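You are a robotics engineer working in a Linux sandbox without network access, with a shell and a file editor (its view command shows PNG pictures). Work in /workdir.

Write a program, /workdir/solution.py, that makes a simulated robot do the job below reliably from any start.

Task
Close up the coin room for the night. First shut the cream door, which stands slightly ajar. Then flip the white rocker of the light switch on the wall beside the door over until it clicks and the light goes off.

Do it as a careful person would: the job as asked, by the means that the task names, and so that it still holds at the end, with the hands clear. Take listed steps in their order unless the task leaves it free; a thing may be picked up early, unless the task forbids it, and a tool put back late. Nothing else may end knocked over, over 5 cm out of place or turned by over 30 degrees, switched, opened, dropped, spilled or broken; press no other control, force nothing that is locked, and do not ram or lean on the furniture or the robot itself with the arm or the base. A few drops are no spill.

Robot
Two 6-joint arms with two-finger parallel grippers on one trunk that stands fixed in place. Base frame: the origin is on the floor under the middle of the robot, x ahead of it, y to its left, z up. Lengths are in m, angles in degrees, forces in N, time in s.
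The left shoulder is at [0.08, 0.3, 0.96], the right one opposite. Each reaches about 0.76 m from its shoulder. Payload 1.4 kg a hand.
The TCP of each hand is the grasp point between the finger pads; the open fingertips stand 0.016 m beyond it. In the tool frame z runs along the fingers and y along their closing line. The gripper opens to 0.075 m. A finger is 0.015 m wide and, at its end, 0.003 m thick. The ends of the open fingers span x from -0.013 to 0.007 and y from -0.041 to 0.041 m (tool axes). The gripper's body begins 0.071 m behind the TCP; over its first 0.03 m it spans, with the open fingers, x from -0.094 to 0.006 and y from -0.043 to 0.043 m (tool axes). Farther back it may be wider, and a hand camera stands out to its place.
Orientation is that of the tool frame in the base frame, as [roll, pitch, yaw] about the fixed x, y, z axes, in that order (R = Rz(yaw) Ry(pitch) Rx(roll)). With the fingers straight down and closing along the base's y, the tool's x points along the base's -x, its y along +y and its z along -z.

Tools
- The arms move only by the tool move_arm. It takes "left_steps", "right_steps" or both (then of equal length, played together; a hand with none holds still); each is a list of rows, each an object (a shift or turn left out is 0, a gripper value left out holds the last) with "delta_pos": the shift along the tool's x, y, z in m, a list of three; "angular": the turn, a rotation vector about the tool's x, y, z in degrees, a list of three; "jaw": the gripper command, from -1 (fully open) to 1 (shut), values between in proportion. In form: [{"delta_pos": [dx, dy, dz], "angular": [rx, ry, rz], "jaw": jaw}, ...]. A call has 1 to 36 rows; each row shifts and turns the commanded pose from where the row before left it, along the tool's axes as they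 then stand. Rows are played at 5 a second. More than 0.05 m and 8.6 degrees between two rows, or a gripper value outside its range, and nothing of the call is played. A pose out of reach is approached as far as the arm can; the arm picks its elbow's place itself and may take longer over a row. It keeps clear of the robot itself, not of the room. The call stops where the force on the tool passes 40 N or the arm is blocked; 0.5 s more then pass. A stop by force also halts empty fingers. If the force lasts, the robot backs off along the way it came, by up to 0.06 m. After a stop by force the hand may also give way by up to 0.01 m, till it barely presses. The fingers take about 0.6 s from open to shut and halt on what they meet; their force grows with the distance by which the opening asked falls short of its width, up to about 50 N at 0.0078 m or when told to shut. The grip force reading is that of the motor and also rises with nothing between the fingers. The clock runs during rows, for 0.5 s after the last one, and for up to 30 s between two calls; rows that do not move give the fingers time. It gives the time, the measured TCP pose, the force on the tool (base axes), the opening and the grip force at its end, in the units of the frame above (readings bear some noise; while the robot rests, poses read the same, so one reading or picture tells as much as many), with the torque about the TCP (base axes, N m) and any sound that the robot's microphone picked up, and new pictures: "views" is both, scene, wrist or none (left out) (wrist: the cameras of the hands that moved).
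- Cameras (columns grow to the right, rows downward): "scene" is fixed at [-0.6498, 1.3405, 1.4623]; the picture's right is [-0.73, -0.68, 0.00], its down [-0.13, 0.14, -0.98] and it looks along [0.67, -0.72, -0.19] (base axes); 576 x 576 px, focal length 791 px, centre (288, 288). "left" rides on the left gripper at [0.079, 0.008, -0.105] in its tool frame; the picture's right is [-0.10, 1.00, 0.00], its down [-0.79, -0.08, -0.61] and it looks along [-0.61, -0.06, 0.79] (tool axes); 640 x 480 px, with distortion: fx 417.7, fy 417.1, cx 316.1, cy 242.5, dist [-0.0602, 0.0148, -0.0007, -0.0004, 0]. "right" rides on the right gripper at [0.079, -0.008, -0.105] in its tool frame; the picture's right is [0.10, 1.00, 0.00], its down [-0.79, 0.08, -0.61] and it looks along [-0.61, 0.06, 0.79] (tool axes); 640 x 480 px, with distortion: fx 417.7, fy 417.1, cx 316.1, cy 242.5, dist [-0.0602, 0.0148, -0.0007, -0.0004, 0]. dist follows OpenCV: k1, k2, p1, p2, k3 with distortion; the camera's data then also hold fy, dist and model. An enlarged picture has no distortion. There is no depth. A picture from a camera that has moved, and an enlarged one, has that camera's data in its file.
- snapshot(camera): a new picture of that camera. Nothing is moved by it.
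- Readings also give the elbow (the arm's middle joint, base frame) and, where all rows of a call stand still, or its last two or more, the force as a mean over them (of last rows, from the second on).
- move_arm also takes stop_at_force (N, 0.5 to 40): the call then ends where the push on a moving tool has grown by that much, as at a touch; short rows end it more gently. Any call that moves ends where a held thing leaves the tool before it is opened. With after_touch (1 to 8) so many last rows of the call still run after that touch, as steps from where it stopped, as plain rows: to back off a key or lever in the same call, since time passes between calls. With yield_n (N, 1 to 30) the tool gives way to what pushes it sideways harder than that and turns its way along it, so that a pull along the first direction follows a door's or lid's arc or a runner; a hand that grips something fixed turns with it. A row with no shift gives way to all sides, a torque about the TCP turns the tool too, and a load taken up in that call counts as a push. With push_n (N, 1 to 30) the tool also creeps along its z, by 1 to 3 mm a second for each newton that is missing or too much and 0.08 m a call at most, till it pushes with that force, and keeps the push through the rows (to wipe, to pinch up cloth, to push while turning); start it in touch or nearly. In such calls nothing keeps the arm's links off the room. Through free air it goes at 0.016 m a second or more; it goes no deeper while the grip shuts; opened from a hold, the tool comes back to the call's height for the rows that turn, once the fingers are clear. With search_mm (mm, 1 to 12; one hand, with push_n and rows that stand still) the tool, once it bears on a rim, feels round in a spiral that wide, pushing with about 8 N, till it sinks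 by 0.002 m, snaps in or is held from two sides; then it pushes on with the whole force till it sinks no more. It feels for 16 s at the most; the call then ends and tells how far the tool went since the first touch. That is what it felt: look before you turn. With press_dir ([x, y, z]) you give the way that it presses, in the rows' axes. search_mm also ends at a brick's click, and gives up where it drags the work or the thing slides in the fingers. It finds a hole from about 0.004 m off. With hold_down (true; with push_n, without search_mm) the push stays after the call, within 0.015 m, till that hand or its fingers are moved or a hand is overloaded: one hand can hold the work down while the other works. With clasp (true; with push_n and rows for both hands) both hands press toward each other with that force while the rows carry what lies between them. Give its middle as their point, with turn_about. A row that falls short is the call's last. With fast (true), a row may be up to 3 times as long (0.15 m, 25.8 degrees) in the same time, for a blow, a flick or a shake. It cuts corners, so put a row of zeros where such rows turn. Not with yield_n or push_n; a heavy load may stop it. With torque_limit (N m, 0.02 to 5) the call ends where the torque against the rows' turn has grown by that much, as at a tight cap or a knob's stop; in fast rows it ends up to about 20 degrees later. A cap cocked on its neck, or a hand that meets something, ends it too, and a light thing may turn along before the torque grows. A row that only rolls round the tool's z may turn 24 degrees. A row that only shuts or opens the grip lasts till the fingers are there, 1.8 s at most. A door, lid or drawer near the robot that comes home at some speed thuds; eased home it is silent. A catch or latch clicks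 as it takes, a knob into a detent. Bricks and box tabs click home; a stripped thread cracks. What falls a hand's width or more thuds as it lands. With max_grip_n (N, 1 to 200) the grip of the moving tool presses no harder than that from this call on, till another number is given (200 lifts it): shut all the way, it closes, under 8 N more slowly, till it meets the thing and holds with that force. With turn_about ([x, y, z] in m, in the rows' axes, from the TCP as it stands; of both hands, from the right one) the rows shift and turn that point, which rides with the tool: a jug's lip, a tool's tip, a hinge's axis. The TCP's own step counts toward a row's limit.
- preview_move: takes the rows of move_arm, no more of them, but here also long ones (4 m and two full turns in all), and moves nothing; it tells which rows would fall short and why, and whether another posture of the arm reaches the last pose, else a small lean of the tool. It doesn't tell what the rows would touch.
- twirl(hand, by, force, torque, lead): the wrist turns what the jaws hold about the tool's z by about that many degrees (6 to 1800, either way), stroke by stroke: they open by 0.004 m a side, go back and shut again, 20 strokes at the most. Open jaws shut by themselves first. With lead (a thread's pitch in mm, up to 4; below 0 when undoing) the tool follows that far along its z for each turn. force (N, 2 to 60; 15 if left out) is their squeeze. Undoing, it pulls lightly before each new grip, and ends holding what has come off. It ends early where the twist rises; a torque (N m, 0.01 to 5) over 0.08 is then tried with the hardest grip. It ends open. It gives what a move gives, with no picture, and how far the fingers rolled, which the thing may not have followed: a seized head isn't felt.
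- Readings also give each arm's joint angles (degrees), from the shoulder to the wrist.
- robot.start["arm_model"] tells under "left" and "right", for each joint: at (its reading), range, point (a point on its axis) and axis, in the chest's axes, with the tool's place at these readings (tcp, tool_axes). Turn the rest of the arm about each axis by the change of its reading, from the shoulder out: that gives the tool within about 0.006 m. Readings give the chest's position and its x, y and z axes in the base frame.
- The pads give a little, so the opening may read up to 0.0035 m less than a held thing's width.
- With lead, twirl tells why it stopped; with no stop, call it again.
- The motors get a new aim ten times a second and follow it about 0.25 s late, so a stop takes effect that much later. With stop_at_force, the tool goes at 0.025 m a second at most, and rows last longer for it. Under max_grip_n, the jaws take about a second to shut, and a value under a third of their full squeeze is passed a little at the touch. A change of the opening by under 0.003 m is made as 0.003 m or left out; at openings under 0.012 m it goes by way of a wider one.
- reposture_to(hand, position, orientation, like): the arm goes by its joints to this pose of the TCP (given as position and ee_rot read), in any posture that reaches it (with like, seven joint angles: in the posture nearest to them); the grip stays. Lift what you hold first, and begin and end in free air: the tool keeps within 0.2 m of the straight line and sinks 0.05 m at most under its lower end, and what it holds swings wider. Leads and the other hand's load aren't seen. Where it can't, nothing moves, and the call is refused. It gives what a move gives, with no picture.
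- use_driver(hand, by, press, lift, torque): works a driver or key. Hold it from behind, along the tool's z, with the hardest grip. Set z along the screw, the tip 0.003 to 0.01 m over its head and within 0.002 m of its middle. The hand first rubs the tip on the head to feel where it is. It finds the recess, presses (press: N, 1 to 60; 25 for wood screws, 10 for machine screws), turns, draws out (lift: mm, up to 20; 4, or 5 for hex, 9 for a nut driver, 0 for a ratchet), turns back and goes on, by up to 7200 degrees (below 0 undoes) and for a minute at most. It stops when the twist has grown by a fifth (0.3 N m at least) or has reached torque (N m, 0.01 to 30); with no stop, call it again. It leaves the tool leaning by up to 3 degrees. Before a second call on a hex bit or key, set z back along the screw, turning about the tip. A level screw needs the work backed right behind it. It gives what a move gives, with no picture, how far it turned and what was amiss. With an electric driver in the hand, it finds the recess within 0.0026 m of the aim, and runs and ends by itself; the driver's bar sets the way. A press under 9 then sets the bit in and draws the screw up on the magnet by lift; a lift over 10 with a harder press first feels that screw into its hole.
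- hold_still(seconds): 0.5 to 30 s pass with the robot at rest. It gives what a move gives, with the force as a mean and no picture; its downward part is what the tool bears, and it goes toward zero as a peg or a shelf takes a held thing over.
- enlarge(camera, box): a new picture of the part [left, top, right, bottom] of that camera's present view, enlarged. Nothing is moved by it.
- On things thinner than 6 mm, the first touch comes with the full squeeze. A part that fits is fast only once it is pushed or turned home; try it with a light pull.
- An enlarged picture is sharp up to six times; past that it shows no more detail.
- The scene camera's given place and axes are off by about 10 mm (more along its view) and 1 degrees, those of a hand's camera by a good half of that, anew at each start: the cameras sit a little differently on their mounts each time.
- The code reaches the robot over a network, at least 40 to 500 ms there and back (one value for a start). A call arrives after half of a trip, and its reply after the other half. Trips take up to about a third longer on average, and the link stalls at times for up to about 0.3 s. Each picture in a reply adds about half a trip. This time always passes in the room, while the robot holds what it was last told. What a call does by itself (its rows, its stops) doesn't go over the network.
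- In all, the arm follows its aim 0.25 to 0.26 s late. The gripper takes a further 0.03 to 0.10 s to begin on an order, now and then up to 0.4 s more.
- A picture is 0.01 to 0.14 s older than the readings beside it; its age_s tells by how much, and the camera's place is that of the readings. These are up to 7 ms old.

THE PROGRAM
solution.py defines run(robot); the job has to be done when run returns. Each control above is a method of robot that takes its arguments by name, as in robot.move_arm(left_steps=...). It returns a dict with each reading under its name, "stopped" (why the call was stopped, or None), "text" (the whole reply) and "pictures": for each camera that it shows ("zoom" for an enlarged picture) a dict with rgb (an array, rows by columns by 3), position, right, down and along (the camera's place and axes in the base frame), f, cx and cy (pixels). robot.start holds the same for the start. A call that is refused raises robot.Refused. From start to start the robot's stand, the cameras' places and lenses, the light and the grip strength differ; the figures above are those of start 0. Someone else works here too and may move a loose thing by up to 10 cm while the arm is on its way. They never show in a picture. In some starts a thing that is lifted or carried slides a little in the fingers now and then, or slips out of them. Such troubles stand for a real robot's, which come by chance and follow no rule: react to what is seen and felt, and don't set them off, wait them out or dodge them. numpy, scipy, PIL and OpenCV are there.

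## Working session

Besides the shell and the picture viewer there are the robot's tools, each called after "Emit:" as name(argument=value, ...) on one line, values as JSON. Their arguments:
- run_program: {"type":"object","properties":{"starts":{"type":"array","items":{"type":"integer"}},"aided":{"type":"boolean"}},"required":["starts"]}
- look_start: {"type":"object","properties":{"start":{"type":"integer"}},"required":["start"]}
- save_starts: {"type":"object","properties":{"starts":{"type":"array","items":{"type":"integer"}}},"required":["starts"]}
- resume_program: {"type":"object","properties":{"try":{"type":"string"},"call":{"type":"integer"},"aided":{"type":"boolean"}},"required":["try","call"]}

Start 0 reads:
clock: 0.0
left_position: [0.3063, 0.3001, 0.8849]
left_ee_rot: [179.7, 0.2, 179.5]
left_contact_force: [0.1, 0.0, -0.2]
left_ft_torque: [-0.01, 0.0, 0.01]
left_gripper_width: 0.075
left_grip_force: 0.1
left_joint angles: [0.2, 7.9, 0.0, 118.3, 53.7, 90.3, -0.2]
left_elbow: [0.1161, 0.3, 1.222]
right_position: [0.3974, -0.3015, 0.8845]
right_ee_rot: [-179.9, 0.0, 180.0]
right_contact_force: [0.4, -0.4, -0.9]
right_ft_torque: [-0.02, -0.01, -0.03]
right_gripper_width: 0.075
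right_grip_force: 0.0
right_joint angles: [-0.2, 26.8, 0.0, 93.3, 59.9, 90.1, -0.2]
right_elbow: [0.1992, -0.2999, 1.1961]
chest position: [0.0, -0.0001, 0.96]
chest axes: [[1.0, 0.0, 0.0], [0.0, 1.0, 0.0], [0.0, 0.0, 1.0]]
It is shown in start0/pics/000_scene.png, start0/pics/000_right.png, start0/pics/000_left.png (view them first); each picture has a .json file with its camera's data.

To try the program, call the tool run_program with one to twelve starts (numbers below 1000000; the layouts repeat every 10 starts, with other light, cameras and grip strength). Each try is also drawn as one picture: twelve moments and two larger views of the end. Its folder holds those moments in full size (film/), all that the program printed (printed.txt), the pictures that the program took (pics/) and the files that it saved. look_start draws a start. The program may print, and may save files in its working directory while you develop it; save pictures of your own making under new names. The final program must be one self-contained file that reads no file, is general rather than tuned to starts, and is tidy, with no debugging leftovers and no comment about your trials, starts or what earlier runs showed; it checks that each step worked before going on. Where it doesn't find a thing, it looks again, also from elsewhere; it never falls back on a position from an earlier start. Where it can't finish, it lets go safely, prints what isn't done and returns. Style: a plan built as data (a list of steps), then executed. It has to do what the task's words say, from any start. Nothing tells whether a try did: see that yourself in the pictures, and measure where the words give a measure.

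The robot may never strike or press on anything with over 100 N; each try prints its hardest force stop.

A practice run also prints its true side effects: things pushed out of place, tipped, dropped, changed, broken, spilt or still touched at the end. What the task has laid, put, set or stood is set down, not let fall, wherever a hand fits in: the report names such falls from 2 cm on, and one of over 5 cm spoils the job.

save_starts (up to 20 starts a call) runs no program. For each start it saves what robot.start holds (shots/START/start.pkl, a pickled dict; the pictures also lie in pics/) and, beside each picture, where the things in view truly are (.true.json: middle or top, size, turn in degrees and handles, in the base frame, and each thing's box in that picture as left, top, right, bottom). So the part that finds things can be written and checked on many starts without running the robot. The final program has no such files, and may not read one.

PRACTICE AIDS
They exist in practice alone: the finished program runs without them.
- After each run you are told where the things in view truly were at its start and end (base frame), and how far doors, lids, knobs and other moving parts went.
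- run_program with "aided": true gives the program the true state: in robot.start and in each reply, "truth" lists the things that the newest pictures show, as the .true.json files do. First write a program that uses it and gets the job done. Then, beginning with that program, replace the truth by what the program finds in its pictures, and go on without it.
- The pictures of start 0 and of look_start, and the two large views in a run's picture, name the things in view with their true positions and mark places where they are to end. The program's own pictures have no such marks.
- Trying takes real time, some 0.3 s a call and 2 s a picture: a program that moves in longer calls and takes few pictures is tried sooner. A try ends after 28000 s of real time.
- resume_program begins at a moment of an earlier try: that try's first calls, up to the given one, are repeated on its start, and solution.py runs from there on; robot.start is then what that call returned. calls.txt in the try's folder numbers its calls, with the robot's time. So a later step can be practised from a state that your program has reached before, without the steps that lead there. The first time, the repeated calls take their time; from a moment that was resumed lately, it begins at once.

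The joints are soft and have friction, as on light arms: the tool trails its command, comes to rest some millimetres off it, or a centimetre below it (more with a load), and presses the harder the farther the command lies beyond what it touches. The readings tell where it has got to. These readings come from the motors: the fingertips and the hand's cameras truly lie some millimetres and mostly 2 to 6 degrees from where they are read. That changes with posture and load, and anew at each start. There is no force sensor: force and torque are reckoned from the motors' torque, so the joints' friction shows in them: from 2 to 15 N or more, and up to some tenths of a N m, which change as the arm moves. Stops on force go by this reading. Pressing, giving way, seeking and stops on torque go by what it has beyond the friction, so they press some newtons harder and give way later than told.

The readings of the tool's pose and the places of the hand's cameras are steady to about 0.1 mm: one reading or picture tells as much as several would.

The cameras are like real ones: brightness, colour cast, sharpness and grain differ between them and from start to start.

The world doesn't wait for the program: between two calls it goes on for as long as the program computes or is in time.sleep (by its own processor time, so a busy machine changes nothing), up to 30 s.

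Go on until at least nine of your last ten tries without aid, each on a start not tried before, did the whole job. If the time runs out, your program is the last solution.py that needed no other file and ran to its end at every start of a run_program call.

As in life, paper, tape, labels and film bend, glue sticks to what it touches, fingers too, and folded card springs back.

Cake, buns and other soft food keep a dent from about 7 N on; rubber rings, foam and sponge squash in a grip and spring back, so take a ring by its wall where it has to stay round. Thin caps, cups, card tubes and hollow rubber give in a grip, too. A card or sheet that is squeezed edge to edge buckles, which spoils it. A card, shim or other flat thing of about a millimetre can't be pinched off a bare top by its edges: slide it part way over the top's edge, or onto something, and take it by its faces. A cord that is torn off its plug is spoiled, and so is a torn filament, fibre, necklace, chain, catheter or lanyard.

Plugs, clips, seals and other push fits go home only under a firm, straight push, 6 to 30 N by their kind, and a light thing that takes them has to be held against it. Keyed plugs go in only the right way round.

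```bash
cd /workdir; ls -laR . | head -50; cat start0/pics/*.json; nproc; python3 -V
```

```text
.:
total 16
drwxr-xr-x  4 agent agent 4096 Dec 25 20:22 .
drwxr-xr-x 22 root  root  4096 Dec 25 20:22 ..
drwxr-xr-x  2 agent agent 4096 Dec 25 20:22 pics
drwxr-xr-x  3 agent agent 4096 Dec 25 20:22 start0

./pics:
total 8
drwxr-xr-x 2 agent agent 4096 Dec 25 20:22 .
drwxr-xr-x 4 agent agent 4096 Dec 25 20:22 ..

./start0:
total 12
drwxr-xr-x 3 agent agent 4096 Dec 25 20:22 .
drwxr-xr-x 4 agent agent 4096 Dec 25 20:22 ..
drwxr-xr-x 2 agent agent 4096 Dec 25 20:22 pics

./start0/pics:
total 980
drwxr-xr-x 2 agent agent   4096 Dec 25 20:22 .
drwxr-xr-x 3 agent agent   4096 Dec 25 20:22 ..
-rw-r--r-- 1 agent agent    277 Jan  1  1970 000_left.json
-rw-r--r-- 1 agent agent 293952 Jan  1  1970 000_left.png
-rw-r--r-- 1 agent agent    275 Jan  1  1970 000_right.json
-rw-r--r-- 1 agent agent 352426 Jan  1  1970 000_right.png
-rw-r--r-- 1 agent agent    198 Jan  1  1970 000_scene.json
-rw-r--r-- 1 agent agent 329842 Jan  1  1970 000_scene.png
{"position": [0.2271, 0.3085, 0.9885], "right": [0.1054, 0.9944, 0.0047], "down": [0.784, -0.086, 0.6147], "along": [0.6116, -0.0611, -0.7887], "f": 417.7, "cx": 316.1, "cy": 242.5, "fy": 417.1, "dist": [-0.0602, 0.0148, -0.0007, -0.0004, 0], "model": "radial", "age_s": 0.027}{"position": [0.3177, -0.3093, 0.989], "right": [-0.098, 0.9952, -0.0026], "down": [0.7862, 0.0789, 0.613], "along": [0.6103, 0.0581, -0.79], "f": 417.7, "cx": 316.1, "cy": 242.5, "fy": 417.1, "dist": [-0.0602, 0.0148, -0.0007, -0.0004, 0], "model": "radial", "age_s": 0.035}{"position": [-0.6498, 1.3405, 1.4623], "right": [-0.7305, -0.683, 0.0], "down": [-0.1307, 0.1397, -0.9815], "along": [0.6703, -0.717, -0.1913], "f": 791.3, "cx": 288.0, "cy": 288.0, "age_s": 0.077}2
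Python 3.13.15
```

View /workdir/start0/pics/000_scene.png

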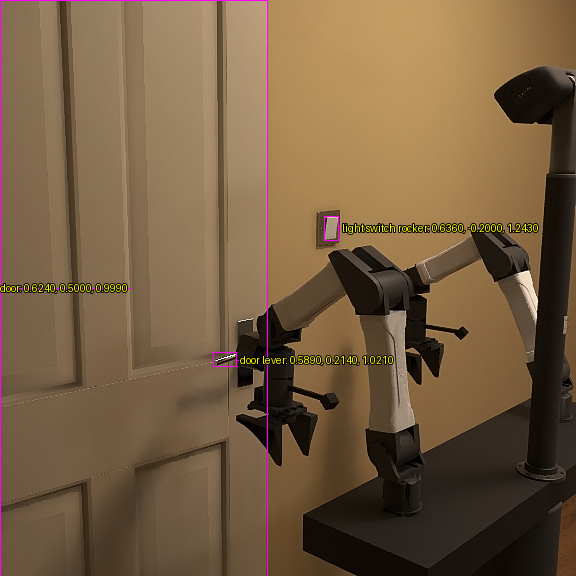

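View /workdir/start0/pics/000_right.png

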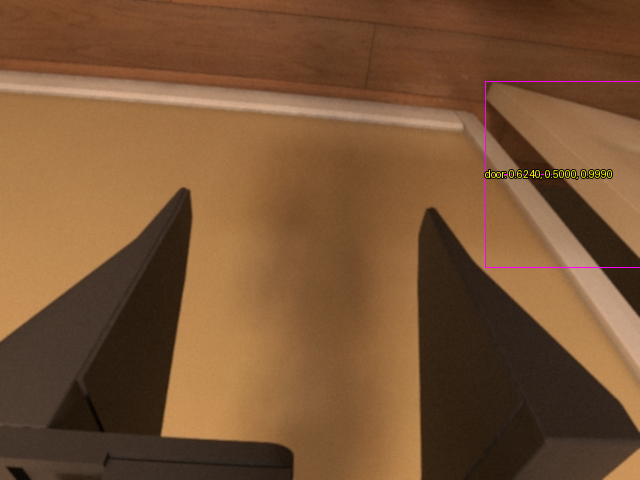

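View /workdir/start0/pics/000_left.png

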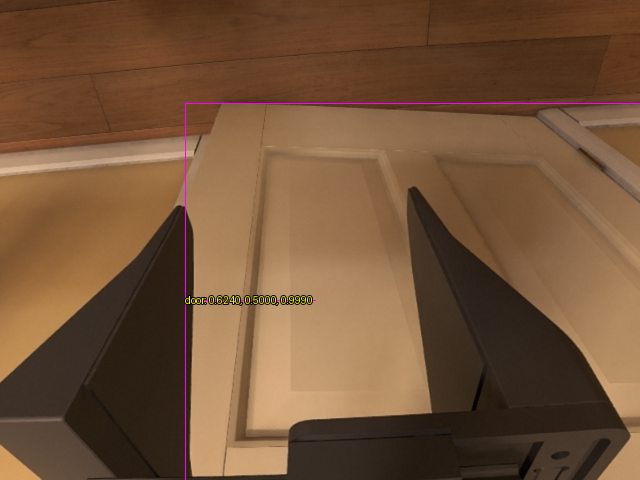

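Emit:
save_starts(starts=[0,1,2,3,4,5,6,7,8,9,10,11,12,13,14,15,16,17,18,19])

```text
shots/0: start.pkl, pics/000_scene.true.json, pics/000_right.true.json, pics/000_left.true.json
shots/1: start.pkl, pics/000_scene.true.json, pics/000_right.true.json, pics/000_left.true.json
shots/2: start.pkl, pics/000_scene.true.json, pics/000_right.true.json, pics/000_left.true.json
shots/3: start.pkl, pics/000_scene.true.json, pics/000_right.true.json, pics/000_left.true.json
shots/4: start.pkl, pics/000_scene.true.json, pics/000_right.true.json, pics/000_left.true.json
shots/5: start.pkl, pics/000_scene.true.json, pics/000_right.true.json, pics/000_left.true.json
shots/6: start.pkl, pics/000_scene.true.json, pics/000_right.true.json, pics/000_left.true.json
shots/7: start.pkl, pics/000_scene.true.json, pics/000_right.true.json, pics/000_left.true.json
shots/8: start.pkl, pics/000_scene.true.json, pics/000_right.true.json, pics/000_left.true.json
shots/9: start.pkl, pics/000_scene.true.json, pics/000_right.true.json, pics/000_left.true.json
shots/10: start.pkl, pics/000_scene.true.json, pics/000_right.true.json, pics/000_left.true.json
shots/11: start.pkl, pics/000_scene.true.json, pics/000_right.true.json, pics/000_left.true.json
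shots/12: start.pkl, pics/000_scene.true.json, pics/000_right.true.json, pics/000_left.true.json
shots/13: start.pkl, pics/000_scene.true.json, pics/000_right.true.json, pics/000_left.true.json
shots/14: start.pkl, pics/000_scene.true.json, pics/000_right.true.json, pics/000_left.true.json
shots/15: start.pkl, pics/000_scene.true.json, pics/000_right.true.json, pics/000_left.true.json
shots/16: start.pkl, pics/000_scene.true.json, pics/000_right.true.json, pics/000_left.true.json
shots/17: start.pkl, pics/000_scene.true.json, pics/000_right.true.json, pics/000_left.true.json
shots/18: start.pkl, pics/000_scene.true.json, pics/000_right.true.json, pics/000_left.true.json
shots/19: start.pkl, pics/000_scene.true.json, pics/000_right.true.json, pics/000_left.true.json
```

```bash
cd /workdir; ls shots/0 shots/0/pics; cat shots/0/pics/*.true.json; python3 -c "
import pickle,pprint
d=pickle.load(open('shots/0/start.pkl','rb'))
for k,v in d.items():
    if k=='pictures':
        for c,p in v.items(): print(c,{a:(b if a!='rgb' else b.shape) for a,b in p.items()})
    else: print(k); pprint.pprint(v,width=200)
"
for i in $(seq 0 19); do echo $i; cat shots/$i/pics/000_scene.true.json | tr -d '\n '; echo; cat shots/$i/pics/000_scene.json; echo; done
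```

```text
shots/0:
pics
start.pkl

shots/0/pics:
000_left.json
000_left.png
000_left.true.json
000_right.json
000_right.png
000_right.true.json
000_scene.json
000_scene.png
000_scene.true.json
{"time_s": 0.0, "things": [{"name": "door", "centre": [0.624, 0.5, 0.999], "handles": [[0.511, 0.24, 0.978]], "moves": "turns", "axis": [0.0, 0.0, -1.0], "pivot": [0.648, 0.892, 1.0], "now": 7.0, "shut_open": [0.0, 100.0], "box": [185, 103, 646, 493]}, {"name": "light switch rocker", "centre": [0.636, -0.2, 1.243], "handles": [[0.636, -0.2, 1.223]], "moves": "turns", "axis": [0.0, -1.0, 0.0], "pivot": [0.637, -0.2, 1.243], "now": 7.0, "shut_open": [-7.0, 7.0]}, {"name": "door lever", "centre": [0.589, 0.214, 1.021], "handles": [[0.515, 0.253, 1.022]], "moves": "turns", "axis": [-0.99, 0.12, 0.0], "pivot": [0.564, 0.177, 1.02], "now": -0.0, "shut_open": [0.0, 40.0]}]}{"time_s": 0.0, "things": [{"name": "door", "centre": [0.624, 0.5, 0.999], "handles": [[0.511, 0.24, 0.978]], "moves": "turns", "axis": [0.0, 0.0, -1.0], "pivot": [0.648, 0.892, 1.0], "now": 7.0, "shut_open": [0.0, 100.0], "box": [485, 81, 648, 267]}, {"name": "light switch rocker", "centre": [0.636, -0.2, 1.243], "handles": [[0.636, -0.2, 1.223]], "moves": "turns", "axis": [0.0, -1.0, 0.0], "pivot": [0.637, -0.2, 1.243], "now": 7.0, "shut_open": [-7.0, 7.0]}, {"name": "door lever", "centre": [0.589, 0.214, 1.021], "handles": [[0.515, 0.253, 1.022]], "moves": "turns", "axis": [-0.99, 0.12, 0.0], "pivot": [0.564, 0.177, 1.02], "now": -0.0, "shut_open": [0.0, 40.0]}]}{"time_s": 0.0, "things": [{"name": "door", "centre": [0.624, 0.5, 0.999], "handles": [[0.511, 0.24, 0.978]], "moves": "turns", "axis": [0.0, 0.0, -1.0], "pivot": [0.648, 0.892, 1.0], "now": 7.0, "shut_open": [0.0, 100.0], "box": [0, 0, 267, 576]}, {"name":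 "light switch rocker", "centre": [0.636, -0.2, 1.243], "handles": [[0.636, -0.2, 1.223]], "moves": "turns", "axis": [0.0, -1.0, 0.0], "pivot": [0.637, -0.2, 1.243], "now": 7.0, "shut_open": [-7.0, 7.0], "box": [324, 216, 338, 240]}, {"name": "door lever", "centre": [0.589, 0.214, 1.021], "handles": [[0.515, 0.253, 1.022]], "moves": "turns", "axis": [-0.99, 0.12, 0.0], "pivot": [0.564, 0.177, 1.02], "now": -0.0, "shut_open": [0.0, 40.0], "box": [213, 352, 236, 366]}]}stopped
None
text
('clock: 0.0\n'
 'left_position: [0.3063, 0.3001, 0.8849]\n'
 'left_ee_rot: [179.7, 0.2, 179.5]\n'
 'left_contact_force: [0.1, 0.0, -0.2]\n'
 'left_ft_torque: [-0.01, 0.0, 0.01]\n'
 'left_gripper_width: 0.075\n'
 'left_grip_force: 0.1\n'
 'left_joint angles: [0.2, 7.9, 0.0, 118.3, 53.7, 90.3, -0.2]\n'
 'left_elbow: [0.1161, 0.3, 1.222]\n'
 'right_position: [0.3974, -0.3015, 0.8845]\n'
 'right_ee_rot: [-179.9, 0.0, 180.0]\n'
 'right_contact_force: [0.4, -0.4, -0.9]\n'
 'right_ft_torque: [-0.02, -0.01, -0.03]\n'
 'right_gripper_width: 0.075\n'
 'right_grip_force: 0.0\n'
 'right_joint angles: [-0.2, 26.8, 0.0, 93.3, 59.9, 90.1, -0.2]\n'
 'right_elbow: [0.1992, -0.2999, 1.1961]\n'
 'chest position: [0.0, -0.0001, 0.96]\n'
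 'chest axes: [[1.0, 0.0, 0.0], [0.0, 1.0, 0.0], [0.0, 0.0, 1.0]]')
clock
0.0
left_position
[0.3063, 0.3001, 0.8849]
left_ee_rot
[179.7, 0.2, 179.5]
left_contact_force
[0.1, 0.0, -0.2]
left_ft_torque
[-0.01, 0.0, 0.01]
left_gripper_width
0.075
left_grip_force
0.1
left_joint angles
[0.2, 7.9, 0.0, 118.3, 53.7, 90.3, -0.2]
left_elbow
[0.1161, 0.3, 1.222]
right_position
[0.3974, -0.3015, 0.8845]
right_ee_rot
[-179.9, 0.0, 180.0]
right_contact_force
[0.4, -0.4, -0.9]
right_ft_torque
[-0.02, -0.01, -0.03]
right_gripper_width
0.075
right_grip_force
0.0
right_joint angles
[-0.2, 26.8, 0.0, 93.3, 59.9, 90.1, -0.2]
right_elbow
[0.1992, -0.2999, 1.1961]
chest position
[0.0, -0.0001, 0.96]
chest axes
[[1.0, 0.0, 0.0], [0.0, 1.0, 0.0], [0.0, 0.0, 1.0]]
scene {'position': array([-0.6498,  1.3405,  1.4623]), 'right': array([-0.7305, -0.683 ,  0.    ]), 'down': array([-0.1307,  0.1397, -0.9815]), 'along': array([ 0.6703, -0.717 , -0.1913]), 'f': 791.3, 'cx': 288.0, 'cy': 288.0, 'age_s': 0.077, 'rgb': (576, 576, 3)}
right {'position': array([ 0.3177, -0.3093,  0.989 ]), 'right': array([-0.098 ,  0.9952, -0.0026]), 'down': array([0.7862, 0.0789, 0.613 ]), 'along': array([ 0.6103,  0.0581, -0.79  ]), 'f': 417.7, 'cx': 316.1, 'cy': 242.5, 'fy': 417.1, 'dist': array([-0.0602,  0.0148, -0.0007, -0.0004,  0.    ]), 'model': 'radial', 'age_s': 0.035, 'rgb': (480, 640, 3)}
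left {'position': array([0.2271, 0.3085, 0.9885]), 'right': array([0.1054, 0.9944, 0.0047]), 'down': array([ 0.784 , -0.086 ,  0.6147]), 'along': array([ 0.6116, -0.0611, -0.7887]), 'f': 417.7, 'cx': 316.1, 'cy': 242.5, 'fy': 417.1, 'dist': array([-0.0602,  0.0148, -0.0007, -0.0004,  0.    ]), 'model': 'radial', 'age_s': 0.027, 'rgb': (480, 640, 3)}
arm_model
{'left': {'at': [0.23, 7.88, 0.0, 118.27, 53.66, 90.33, -0.24],
          'axis': [[0.0, 0.0, -1.0], [0.004, 1.0, 0.0], [0.0, 0.0, 0.0], [0.004, 1.0, 0.0], [0.004, 1.0, 0.0], [1.0, -0.004, 0.0034], [-0.0034, -0.0058, 1.0]],
          'point': [[0.06, 0.3, -0.0409], [0.08, 0.2999, 0.0], [0.08, 0.2999, 0.0], [0.1162, 0.2997, 0.2615], [0.3494, 0.2988, 0.1654], [0.3892, 0.2987, 0.0916], [0.3498, 0.299, 0.0561]],
          'range': [[-148.0, 173.0], [-88.0, 118.0], [0.0, 0.0], [2.0, 175.0], [-88.0, 88.0], [2.0, 178.0], [-118.0, 118.0]],
          'slides': [False, False, False, False, False, False, False],
          'tcp': [0.3062, 0.3002, -0.075],
          'tool_axes': [[-1.0, 0.0082, -0.0034], [0.0082, 1.0, 0.0058], [0.0034, 0.0058, -1.0]]},
 'right': {'at': [-0.2, 26.82, 0.0, 93.28, 59.86, 90.07, -0.22],
           'axis': [[0.0, 0.0, 1.0], [0.0035, 1.0, 0.0], [0.0, 0.0, 0.0], [0.0035, 1.0, 0.0], [0.0035, 1.0, 0.0], [-1.0, 0.0035, -0.0007], [0.0007, -0.0013, -1.0]],
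           'point': [[0.06, -0.3, -0.0409], [0.08, -0.3, 0.0], [0.08, -0.3, 0.0], [0.1991, -0.3005, 0.2356], [0.4412, -0.3013, 0.1646], [0.4807, -0.3015, 0.0907], [0.4412, -0.3014, 0.0553]],
           'range': [[-148.0, 173.0], [-88.0, 118.0], [0.0, 0.0], [2.0, 175.0], [-88.0, 88.0], [2.0, 178.0], [-118.0, 118.0]],
           'slides': [False, False, False, False, False, False, False],
           'tcp': [0.3973, -0.3016, -0.0757],
           'tool_axes': [[-1.0, -0.0004, -0.0007], [-0.0004, 1.0, -0.0013], [0.0007, -0.0013, -1.0]]}}
0
{"time_s":0.0,"things":[{"name":"door","centre":[0.624,0.5,0.999],"handles":[[0.511,0.24,0.978]],"moves":"turns","axis":[0.0,0.0,-1.0],"pivot":[0.648,0.892,1.0],"now":7.0,"shut_open":[0.0,100.0],"box":[0,0,267,576]},{"name":"lightswitchrocker","centre":[0.636,-0.2,1.243],"handles":[[0.636,-0.2,1.223]],"moves":"turns","axis":[0.0,-1.0,0.0],"pivot":[0.637,-0.2,1.243],"now":7.0,"shut_open":[-7.0,7.0],"box":[324,216,338,240]},{"name":"doorlever","centre":[0.589,0.214,1.021],"handles":[[0.515,0.253,1.022]],"moves":"turns","axis":[-0.99,0.12,0.0],"pivot":[0.564,0.177,1.02],"now":-0.0,"shut_open":[0.0,40.0],"box":[213,352,236,366]}]}
{"position": [-0.6498, 1.3405, 1.4623], "right": [-0.7305, -0.683, 0.0], "down": [-0.1307, 0.1397, -0.9815], "along": [0.6703, -0.717, -0.1913], "f": 791.3, "cx": 288.0, "cy": 288.0, "age_s": 0.077}
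1
{"time_s":0.0,"things":[{"name":"door","centre":[0.574,0.45,0.999],"handles":[[0.461,0.19,0.978]],"moves":"turns","axis":[0.0,0.0,-1.0],"pivot":[0.598,0.842,1.0],"now":7.0,"shut_open":[0.0,100.0],"box":[0,0,257,489]},{"name":"lightswitchrocker","centre":[0.586,-0.25,1.243],"handles":[[0.586,-0.25,1.223]],"moves":"turns","axis":[0.0,-1.0,0.0],"pivot":[0.587,-0.25,1.243],"now":7.0,"shut_open":[-7.0,7.0],"box":[321,234,339,254]},{"name":"doorlever","centre":[0.539,0.164,1.021],"handles":[[0.465,0.203,1.022]],"moves":"turns","axis":[-0.99,0.12,0.0],"pivot":[0.514,0.127,1.02],"now":-0.0,"shut_open":[0.0,40.0],"box":[146,344,205,371]}]}
{"position": [0.0519, -0.0225, 1.5152], "right": [-0.2237, -0.9747, 0.0], "down": [-0.5586, 0.1282, -0.8195], "along": [0.7987, -0.1833, -0.5731], "f": 224.7, "cx": 288.0, "cy": 288.0, "age_s": 0.028}
2
{"time_s":0.0,"things":[{"name":"door","centre":[0.624,0.45,0.999],"handles":[[0.511,0.19,0.978]],"moves":"turns","axis":[0.0,0.0,-1.0],"pivot":[0.648,0.842,1.0],"now":7.0,"shut_open":[0.0,100.0],"box":[0,0,269,576]},{"name":"lightswitchrocker","centre":[0.636,-0.25,1.243],"handles":[[0.636,-0.25,1.223]],"moves":"turns","axis":[0.0,-1.0,0.0],"pivot":[0.637,-0.25,1.243],"now":7.0,"shut_open":[-7.0,7.0],"box":[337,173,356,203]},{"name":"doorlever","centre":[0.589,0.164,1.021],"handles":[[0.515,0.203,1.022]],"moves":"turns","axis":[-0.99,0.12,0.0],"pivot":[0.564,0.127,1.02],"now":-0.0,"shut_open":[0.0,40.0],"box":[198,358,239,380]}]}
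{"position": [-0.4353, 0.8389, 1.6539], "right": [-0.6445, -0.7646, 0.0], "down": [-0.2941, 0.2479, -0.9231], "along": [0.7058, -0.5949, -0.3846], "f": 743.7, "cx": 288.0, "cy": 288.0, "age_s": 0.036}
3
{"time_s":0.0,"things":[{"name":"door","centre":[0.624,0.5,0.999],"handles":[[0.511,0.24,0.978]],"moves":"turns","axis":[0.0,0.0,-1.0],"pivot":[0.648,0.892,1.0],"now":7.0,"shut_open":[0.0,100.0],"box":[0,0,265,576]},{"name":"lightswitchrocker","centre":[0.636,-0.2,1.243],"handles":[[0.636,-0.2,1.223]],"moves":"turns","axis":[0.0,-1.0,0.0],"pivot":[0.637,-0.2,1.243],"now":7.0,"shut_open":[-7.0,7.0],"box":[317,156,333,187]},{"name":"doorlever","centre":[0.589,0.214,1.021],"handles":[[0.515,0.253,1.022]],"moves":"turns","axis":[-0.99,0.12,0.0],"pivot":[0.564,0.177,1.02],"now":-0.0,"shut_open":[0.0,40.0],"box":[200,335,248,379]}]}
{"position": [-0.232, 1.1269, 1.5283], "right": [-0.8091, -0.5876, 0.0], "down": [-0.1783, 0.2455, -0.9528], "along": [0.5599, -0.771, -0.3034], "f": 791.3, "cx": 288.0, "cy": 288.0, "age_s": 0.097}
4
{"time_s":0.0,"things":[{"name":"door","centre":[0.574,0.45,0.999],"handles":[[0.461,0.19,0.978]],"moves":"turns","axis":[0.0,0.0,-1.0],"pivot":[0.598,0.842,1.0],"now":7.0,"shut_open":[0.0,100.0],"box":[0,0,262,449]},{"name":"lightswitchrocker","centre":[0.586,-0.25,1.243],"handles":[[0.586,-0.25,1.223]],"moves":"turns","axis":[0.0,-1.0,0.0],"pivot":[0.587,-0.25,1.243],"now":7.0,"shut_open":[-7.0,7.0],"box":[357,173,384,200]},{"name":"doorlever","centre":[0.539,0.164,1.021],"handles":[[0.465,0.203,1.022]],"moves":"turns","axis":[-0.99,0.12,0.0],"pivot":[0.514,0.127,1.02],"now":-0.0,"shut_open":[0.0,40.0],"box":[146,301,211,326]}]}
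{"position": [0.0465, -0.0112, 1.5003], "right": [-0.1199, -0.9928, 0.0], "down": [-0.6873, 0.083, -0.7216], "along": [0.7164, -0.0865, -0.6923], "f": 283.7, "cx": 288.0, "cy": 288.0, "age_s": 0.044}
5
{"time_s":0.0,"things":[{"name":"door","centre":[0.624,0.45,0.999],"handles":[[0.511,0.19,0.978]],"moves":"turns","axis":[0.0,0.0,-1.0],"pivot":[0.648,0.842,1.0],"now":7.0,"shut_open":[0.0,100.0],"box":[0,0,251,546]},{"name":"lightswitchrocker","centre":[0.636,-0.25,1.243],"handles":[[0.636,-0.25,1.223]],"moves":"turns","axis":[0.0,-1.0,0.0],"pivot":[0.637,-0.25,1.243],"now":7.0,"shut_open":[-7.0,7.0],"box":[339,235,361,259]},{"name":"doorlever","centre":[0.589,0.164,1.021],"handles":[[0.515,0.203,1.022]],"moves":"turns","axis":[-0.99,0.12,0.0],"pivot":[0.564,0.127,1.02],"now":-0.0,"shut_open":[0.0,40.0],"box":[128,360,196,388]}]}
{"position": [0.0548, -0.0168, 1.5199], "right": [-0.1641, -0.9864, 0.0], "down": [-0.5279, 0.0878, -0.8447], "along": [0.8333, -0.1387, -0.5352], "f": 292.9, "cx": 288.0, "cy": 288.0, "age_s": 0.023}
6
{"time_s":0.0,"things":[{"name":"door","centre":[0.624,0.5,0.999],"handles":[[0.511,0.24,0.978]],"moves":"turns","axis":[0.0,0.0,-1.0],"pivot":[0.648,0.892,1.0],"now":7.0,"shut_open":[0.0,100.0],"box":[0,0,266,576]},{"name":"lightswitchrocker","centre":[0.636,-0.2,1.243],"handles":[[0.636,-0.2,1.223]],"moves":"turns","axis":[0.0,-1.0,0.0],"pivot":[0.637,-0.2,1.243],"now":7.0,"shut_open":[-7.0,7.0],"box":[342,189,361,217]},{"name":"doorlever","centre":[0.589,0.214,1.021],"handles":[[0.515,0.253,1.022]],"moves":"turns","axis":[-0.99,0.12,0.0],"pivot":[0.564,0.177,1.02],"now":-0.0,"shut_open":[0.0,40.0],"box":[192,358,213,374]}]}
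{"position": [-0.4226, 1.0085, 1.4165], "right": [-0.6957, -0.7184, 0.0], "down": [-0.1597, 0.1547, -0.975], "along": [0.7004, -0.6783, -0.2224], "f": 751.9, "cx": 288.0, "cy": 288.0, "age_s": 0.02}
7
{"time_s":0.0,"things":[{"name":"door","centre":[0.574,0.45,0.999],"handles":[[0.461,0.19,0.978]],"moves":"turns","axis":[0.0,0.0,-1.0],"pivot":[0.598,0.842,1.0],"now":7.0,"shut_open":[0.0,100.0],"box":[0,0,277,576]},{"name":"lightswitchrocker","centre":[0.586,-0.25,1.243],"handles":[[0.586,-0.25,1.223]],"moves":"turns","axis":[0.0,-1.0,0.0],"pivot":[0.587,-0.25,1.243],"now":7.0,"shut_open":[-7.0,7.0],"box":[302,137,317,170]},{"name":"doorlever","centre":[0.539,0.164,1.021],"handles":[[0.465,0.203,1.022]],"moves":"turns","axis":[-0.99,0.12,0.0],"pivot":[0.514,0.127,1.02],"now":-0.0,"shut_open":[0.0,40.0],"box":[212,351,262,415]}]}
{"position": [0.0696, 0.5897, 1.8492], "right": [-0.8393, -0.5437, 0.0], "down": [-0.387, 0.5974, -0.7024], "along": [0.3819, -0.5895, -0.7118], "f": 534.3, "cx": 288.0, "cy": 288.0, "age_s": 0.026}
8
{"time_s":0.0,"things":[{"name":"door","centre":[0.624,0.45,0.999],"handles":[[0.511,0.19,0.978]],"moves":"turns","axis":[0.0,0.0,-1.0],"pivot":[0.648,0.842,1.0],"now":7.0,"shut_open":[0.0,100.0],"box":[0,0,249,522]},{"name":"lightswitchrocker","centre":[0.636,-0.25,1.243],"handles":[[0.636,-0.25,1.223]],"moves":"turns","axis":[0.0,-1.0,0.0],"pivot":[0.637,-0.25,1.243],"now":7.0,"shut_open":[-7.0,7.0],"box":[328,256,348,275]},{"name":"doorlever","centre":[0.589,0.164,1.021],"handles":[[0.515,0.203,1.022]],"moves":"turns","axis":[-0.99,0.12,0.0],"pivot":[0.564,0.127,1.02],"now":-0.0,"shut_open":[0.0,40.0],"box":[145,359,204,382]}]}
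{"position": [0.0566, -0.0167, 1.5254], "right": [-0.1609, -0.987, 0.0], "down": [-0.4821, 0.0786, -0.8726], "along": [0.8612, -0.1404, -0.4885], "f": 251.8, "cx": 288.0, "cy": 288.0, "age_s": 0.044}
9
{"time_s":0.0,"things":[{"name":"door","centre":[0.624,0.5,0.999],"handles":[[0.511,0.24,0.978]],"moves":"turns","axis":[0.0,0.0,-1.0],"pivot":[0.648,0.892,1.0],"now":7.0,"shut_open":[0.0,100.0],"box":[0,0,260,576]},{"name":"lightswitchrocker","centre":[0.636,-0.2,1.243],"handles":[[0.636,-0.2,1.223]],"moves":"turns","axis":[0.0,-1.0,0.0],"pivot":[0.637,-0.2,1.243],"now":7.0,"shut_open":[-7.0,7.0],"box":[298,134,314,167]},{"name":"doorlever","centre":[0.589,0.214,1.021],"handles":[[0.515,0.253,1.022]],"moves":"turns","axis":[-0.99,0.12,0.0],"pivot":[0.564,0.177,1.02],"now":-0.0,"shut_open":[0.0,40.0],"box":[203,347,254,406]}]}
{"position": [-0.0494, 0.9497, 1.996], "right": [-0.8499, -0.5269, 0.0], "down": [-0.333, 0.5373, -0.7749], "along": [0.4083, -0.6586, -0.6321], "f": 751.0, "cx": 288.0, "cy": 288.0, "age_s": 0.032}
10
{"time_s":0.0,"things":[{"name":"door","centre":[0.624,0.5,0.999],"handles":[[0.511,0.24,0.978]],"moves":"turns","axis":[0.0,0.0,-1.0],"pivot":[0.648,0.892,1.0],"now":7.0,"shut_open":[0.0,100.0],"box":[0,0,256,576]},{"name":"lightswitchrocker","centre":[0.636,-0.2,1.243],"handles":[[0.636,-0.2,1.223]],"moves":"turns","axis":[0.0,-1.0,0.0],"pivot":[0.637,-0.2,1.243],"now":7.0,"shut_open":[-7.0,7.0],"box":[319,210,334,234]},{"name":"doorlever","centre":[0.589,0.214,1.021],"handles":[[0.515,0.253,1.022]],"moves":"turns","axis":[-0.99,0.12,0.0],"pivot":[0.564,0.177,1.02],"now":-0.0,"shut_open":[0.0,40.0],"box":[198,354,216,367]}]}
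{"position": [-0.7057, 1.2606, 1.5598], "right": [-0.6921, -0.7218, 0.0], "down": [-0.1781, 0.1708, -0.9691], "along": [0.6995, -0.6707, -0.2467], "f": 791.3, "cx": 288.0, "cy": 288.0, "age_s": 0.11}
11
{"time_s":0.0,"things":[{"name":"door","centre":[0.574,0.45,0.999],"handles":[[0.461,0.19,0.978]],"moves":"turns","axis":[0.0,0.0,-1.0],"pivot":[0.598,0.842,1.0],"now":7.0,"shut_open":[0.0,100.0],"box":[0,0,269,576]},{"name":"lightswitchrocker","centre":[0.586,-0.25,1.243],"handles":[[0.586,-0.25,1.223]],"moves":"turns","axis":[0.0,-1.0,0.0],"pivot":[0.587,-0.25,1.243],"now":7.0,"shut_open":[-7.0,7.0],"box":[345,171,363,198]},{"name":"doorlever","centre":[0.539,0.164,1.021],"handles":[[0.465,0.203,1.022]],"moves":"turns","axis":[-0.99,0.12,0.0],"pivot":[0.514,0.127,1.02],"now":-0.0,"shut_open":[0.0,40.0],"box":[209,322,255,352]}]}
{"position": [-0.2574, 0.649, 1.4356], "right": [-0.6403, -0.7682, 0.0], "down": [-0.2526, 0.2105, -0.9444], "along": [0.7254, -0.6047, -0.3288], "f": 532.4, "cx": 288.0, "cy": 288.0, "age_s": 0.026}
12
{"time_s":0.0,"things":[{"name":"door","centre":[0.624,0.45,0.999],"handles":[[0.511,0.19,0.978]],"moves":"turns","axis":[0.0,0.0,-1.0],"pivot":[0.648,0.842,1.0],"now":7.0,"shut_open":[0.0,100.0],"box":[0,0,247,493]},{"name":"lightswitchrocker","centre":[0.636,-0.25,1.243],"handles":[[0.636,-0.25,1.223]],"moves":"turns","axis":[0.0,-1.0,0.0],"pivot":[0.637,-0.25,1.243],"now":7.0,"shut_open":[-7.0,7.0],"box":[329,204,352,228]},{"name":"doorlever","centre":[0.589,0.164,1.021],"handles":[[0.515,0.203,1.022]],"moves":"turns","axis":[-0.99,0.12,0.0],"pivot":[0.564,0.127,1.02],"now":-0.0,"shut_open":[0.0,40.0],"box":[125,325,191,351]}]}
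{"position": [0.0507, -0.0166, 1.5099], "right": [-0.169, -0.9856, 0.0], "down": [-0.6079, 0.1042, -0.7872], "along": [0.7759, -0.133, -0.6167], "f": 284.0, "cx": 288.0, "cy": 288.0, "age_s": 0.044}
13
{"time_s":0.0,"things":[{"name":"door","centre":[0.624,0.5,0.999],"handles":[[0.511,0.24,0.978]],"moves":"turns","axis":[0.0,0.0,-1.0],"pivot":[0.648,0.892,1.0],"now":7.0,"shut_open":[0.0,100.0],"box":[0,0,243,576]},{"name":"lightswitchrocker","centre":[0.636,-0.2,1.243],"handles":[[0.636,-0.2,1.223]],"moves":"turns","axis":[0.0,-1.0,0.0],"pivot":[0.637,-0.2,1.243],"now":7.0,"shut_open":[-7.0,7.0],"box":[278,115,295,149]},{"name":"doorlever","centre":[0.589,0.214,1.021],"handles":[[0.515,0.253,1.022]],"moves":"turns","axis":[-0.99,0.12,0.0],"pivot":[0.564,0.177,1.02],"now":-0.0,"shut_open":[0.0,40.0],"box":[176,335,228,396]}]}
{"position": [-0.0652, 0.8768, 2.0559], "right": [-0.8233, -0.5676, 0.0], "down": [-0.3829, 0.5554, -0.7382], "along": [0.419, -0.6077, -0.6746], "f": 748.2, "cx": 288.0, "cy": 288.0, "age_s": 0.02}
14
{"time_s":0.0,"things":[{"name":"door","centre":[0.574,0.45,0.999],"handles":[[0.461,0.19,0.978]],"moves":"turns","axis":[0.0,0.0,-1.0],"pivot":[0.598,0.842,1.0],"now":7.0,"shut_open":[0.0,100.0],"box":[0,0,256,576]},{"name":"lightswitchrocker","centre":[0.586,-0.25,1.243],"handles":[[0.586,-0.25,1.223]],"moves":"turns","axis":[0.0,-1.0,0.0],"pivot":[0.587,-0.25,1.243],"now":7.0,"shut_open":[-7.0,7.0],"box":[313,123,332,156]},{"name":"doorlever","centre":[0.539,0.164,1.021],"handles":[[0.465,0.203,1.022]],"moves":"turns","axis":[-0.99,0.12,0.0],"pivot":[0.514,0.127,1.02],"now":-0.0,"shut_open":[0.0,40.0],"box":[180,342,237,403]}]}
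{"position": [-0.1306, 0.6373, 2.1703], "right": [-0.7381, -0.6747, 0.0], "down": [-0.5149, 0.5632, -0.6463], "along": [0.4361, -0.477, -0.7631], "f": 750.5, "cx": 288.0, "cy": 288.0, "age_s": 0.053}
15
{"time_s":0.0,"things":[{"name":"door","centre":[0.624,0.45,0.999],"handles":[[0.511,0.19,0.978]],"moves":"turns","axis":[0.0,0.0,-1.0],"pivot":[0.648,0.842,1.0],"now":7.0,"shut_open":[0.0,100.0],"box":[0,0,268,576]},{"name":"lightswitchrocker","centre":[0.636,-0.25,1.243],"handles":[[0.636,-0.25,1.223]],"moves":"turns","axis":[0.0,-1.0,0.0],"pivot":[0.637,-0.25,1.243],"now":7.0,"shut_open":[-7.0,7.0],"box":[328,157,348,188]},{"name":"doorlever","centre":[0.589,0.164,1.021],"handles":[[0.515,0.203,1.022]],"moves":"turns","axis":[-0.99,0.12,0.0],"pivot":[0.564,0.127,1.02],"now":-0.0,"shut_open":[0.0,40.0],"box":[199,352,245,399]}]}
{"position": [-0.0334, 0.5114, 1.8159], "right": [-0.6853, -0.7283, 0.0], "down": [-0.4853, 0.4566, -0.7456], "along": [0.5431, -0.511, -0.6663], "f": 541.6, "cx": 288.0, "cy": 288.0, "age_s": 0.085}
16
{"time_s":0.0,"things":[{"name":"door","centre":[0.624,0.5,0.999],"handles":[[0.511,0.24,0.978]],"moves":"turns","axis":[0.0,0.0,-1.0],"pivot":[0.648,0.892,1.0],"now":7.0,"shut_open":[0.0,100.0],"box":[0,0,253,576]},{"name":"lightswitchrocker","centre":[0.636,-0.2,1.243],"handles":[[0.636,-0.2,1.223]],"moves":"turns","axis":[0.0,-1.0,0.0],"pivot":[0.637,-0.2,1.243],"now":7.0,"shut_open":[-7.0,7.0],"box":[304,143,323,175]},{"name":"doorlever","centre":[0.589,0.214,1.021],"handles":[[0.515,0.253,1.022]],"moves":"turns","axis":[-0.99,0.12,0.0],"pivot":[0.564,0.177,1.02],"now":-0.0,"shut_open":[0.0,40.0],"box":[174,350,232,411]}]}
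{"position": [0.0261, 0.6065, 1.8334], "right": [-0.7594, -0.6506, 0.0], "down": [-0.4481, 0.523, -0.725], "along": [0.4717, -0.5506, -0.6887], "f": 552.3, "cx": 288.0, "cy": 288.0, "age_s": 0.076}
17
{"time_s":0.0,"things":[{"name":"door","centre":[0.574,0.45,0.999],"handles":[[0.461,0.19,0.978]],"moves":"turns","axis":[0.0,0.0,-1.0],"pivot":[0.598,0.842,1.0],"now":7.0,"shut_open":[0.0,100.0],"box":[0,0,259,464]},{"name":"lightswitchrocker","centre":[0.586,-0.25,1.243],"handles":[[0.586,-0.25,1.223]],"moves":"turns","axis":[0.0,-1.0,0.0],"pivot":[0.587,-0.25,1.243],"now":7.0,"shut_open":[-7.0,7.0],"box":[358,187,385,213]},{"name":"doorlever","centre":[0.539,0.164,1.021],"handles":[[0.465,0.203,1.022]],"moves":"turns","axis":[-0.99,0.12,0.0],"pivot":[0.514,0.127,1.02],"now":-0.0,"shut_open":[0.0,40.0],"box":[142,314,209,339]}]}
{"position": [0.0479, -0.011, 1.5028], "right": [-0.1163, -0.9932, 0.0], "down": [-0.6679, 0.0782, -0.7401], "along": [0.7351, -0.0861, -0.6725], "f": 284.2, "cx": 288.0, "cy": 288.0, "age_s": 0.07}
18
{"time_s":0.0,"things":[{"name":"door","centre":[0.624,0.45,0.999],"handles":[[0.511,0.19,0.978]],"moves":"turns","axis":[0.0,0.0,-1.0],"pivot":[0.648,0.842,1.0],"now":7.0,"shut_open":[0.0,100.0],"box":[0,0,261,576]},{"name":"lightswitchrocker","centre":[0.636,-0.25,1.243],"handles":[[0.636,-0.25,1.223]],"moves":"turns","axis":[0.0,-1.0,0.0],"pivot":[0.637,-0.25,1.243],"now":7.0,"shut_open":[-7.0,7.0],"box":[338,191,355,216]},{"name":"doorlever","centre":[0.589,0.164,1.021],"handles":[[0.515,0.203,1.022]],"moves":"turns","axis":[-0.99,0.12,0.0],"pivot":[0.564,0.127,1.02],"now":-0.0,"shut_open":[0.0,40.0],"box":[193,334,242,365]}]}
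{"position": [-0.2336, 0.6429, 1.3893], "right": [-0.6198, -0.7848, 0.0], "down": [-0.2148, 0.1697, -0.9618], "along": [0.7548, -0.5961, -0.2737], "f": 532.9, "cx": 288.0, "cy": 288.0, "age_s": 0.103}
19
{"time_s":0.0,"things":[{"name":"door","centre":[0.624,0.5,0.999],"handles":[[0.511,0.24,0.978]],"moves":"turns","axis":[0.0,0.0,-1.0],"pivot":[0.648,0.892,1.0],"now":7.0,"shut_open":[0.0,100.0],"box":[0,0,253,576]},{"name":"lightswitchrocker","centre":[0.636,-0.2,1.243],"handles":[[0.636,-0.2,1.223]],"moves":"turns","axis":[0.0,-1.0,0.0],"pivot":[0.637,-0.2,1.243],"now":7.0,"shut_open":[-7.0,7.0],"box":[299,144,317,177]},{"name":"doorlever","centre":[0.589,0.214,1.021],"handles":[[0.515,0.253,1.022]],"moves":"turns","axis":[-0.99,0.12,0.0],"pivot":[0.564,0.177,1.02],"now":-0.0,"shut_open":[0.0,40.0],"box":[184,361,239,426]}]}
{"position": [0.088, 0.5659, 1.8976], "right": [-0.7874, -0.6164, 0.0], "down": [-0.46, 0.5876, -0.6656], "along": [0.4103, -0.5241, -0.7463], "f": 552.9, "cx": 288.0, "cy": 288.0, "age_s": 0.074}
```

```bash
cd /workdir; mkdir -p my; python3 -c "
from PIL import Image
for cam,sz in (('scene',(400,400)),('left',(400,300)),('right',(400,300))):
    W=Image.new('RGB',(sz[0]*5,sz[1]*2))
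    for i in range(10):
        W.paste(Image.open(f'shots/{i}/pics/000_{cam}.png').resize(sz),((i%5)*sz[0],(i//5)*sz[1]))
    W.save(f'my/m_{cam}.png')
"
```

```text
(no output)
```

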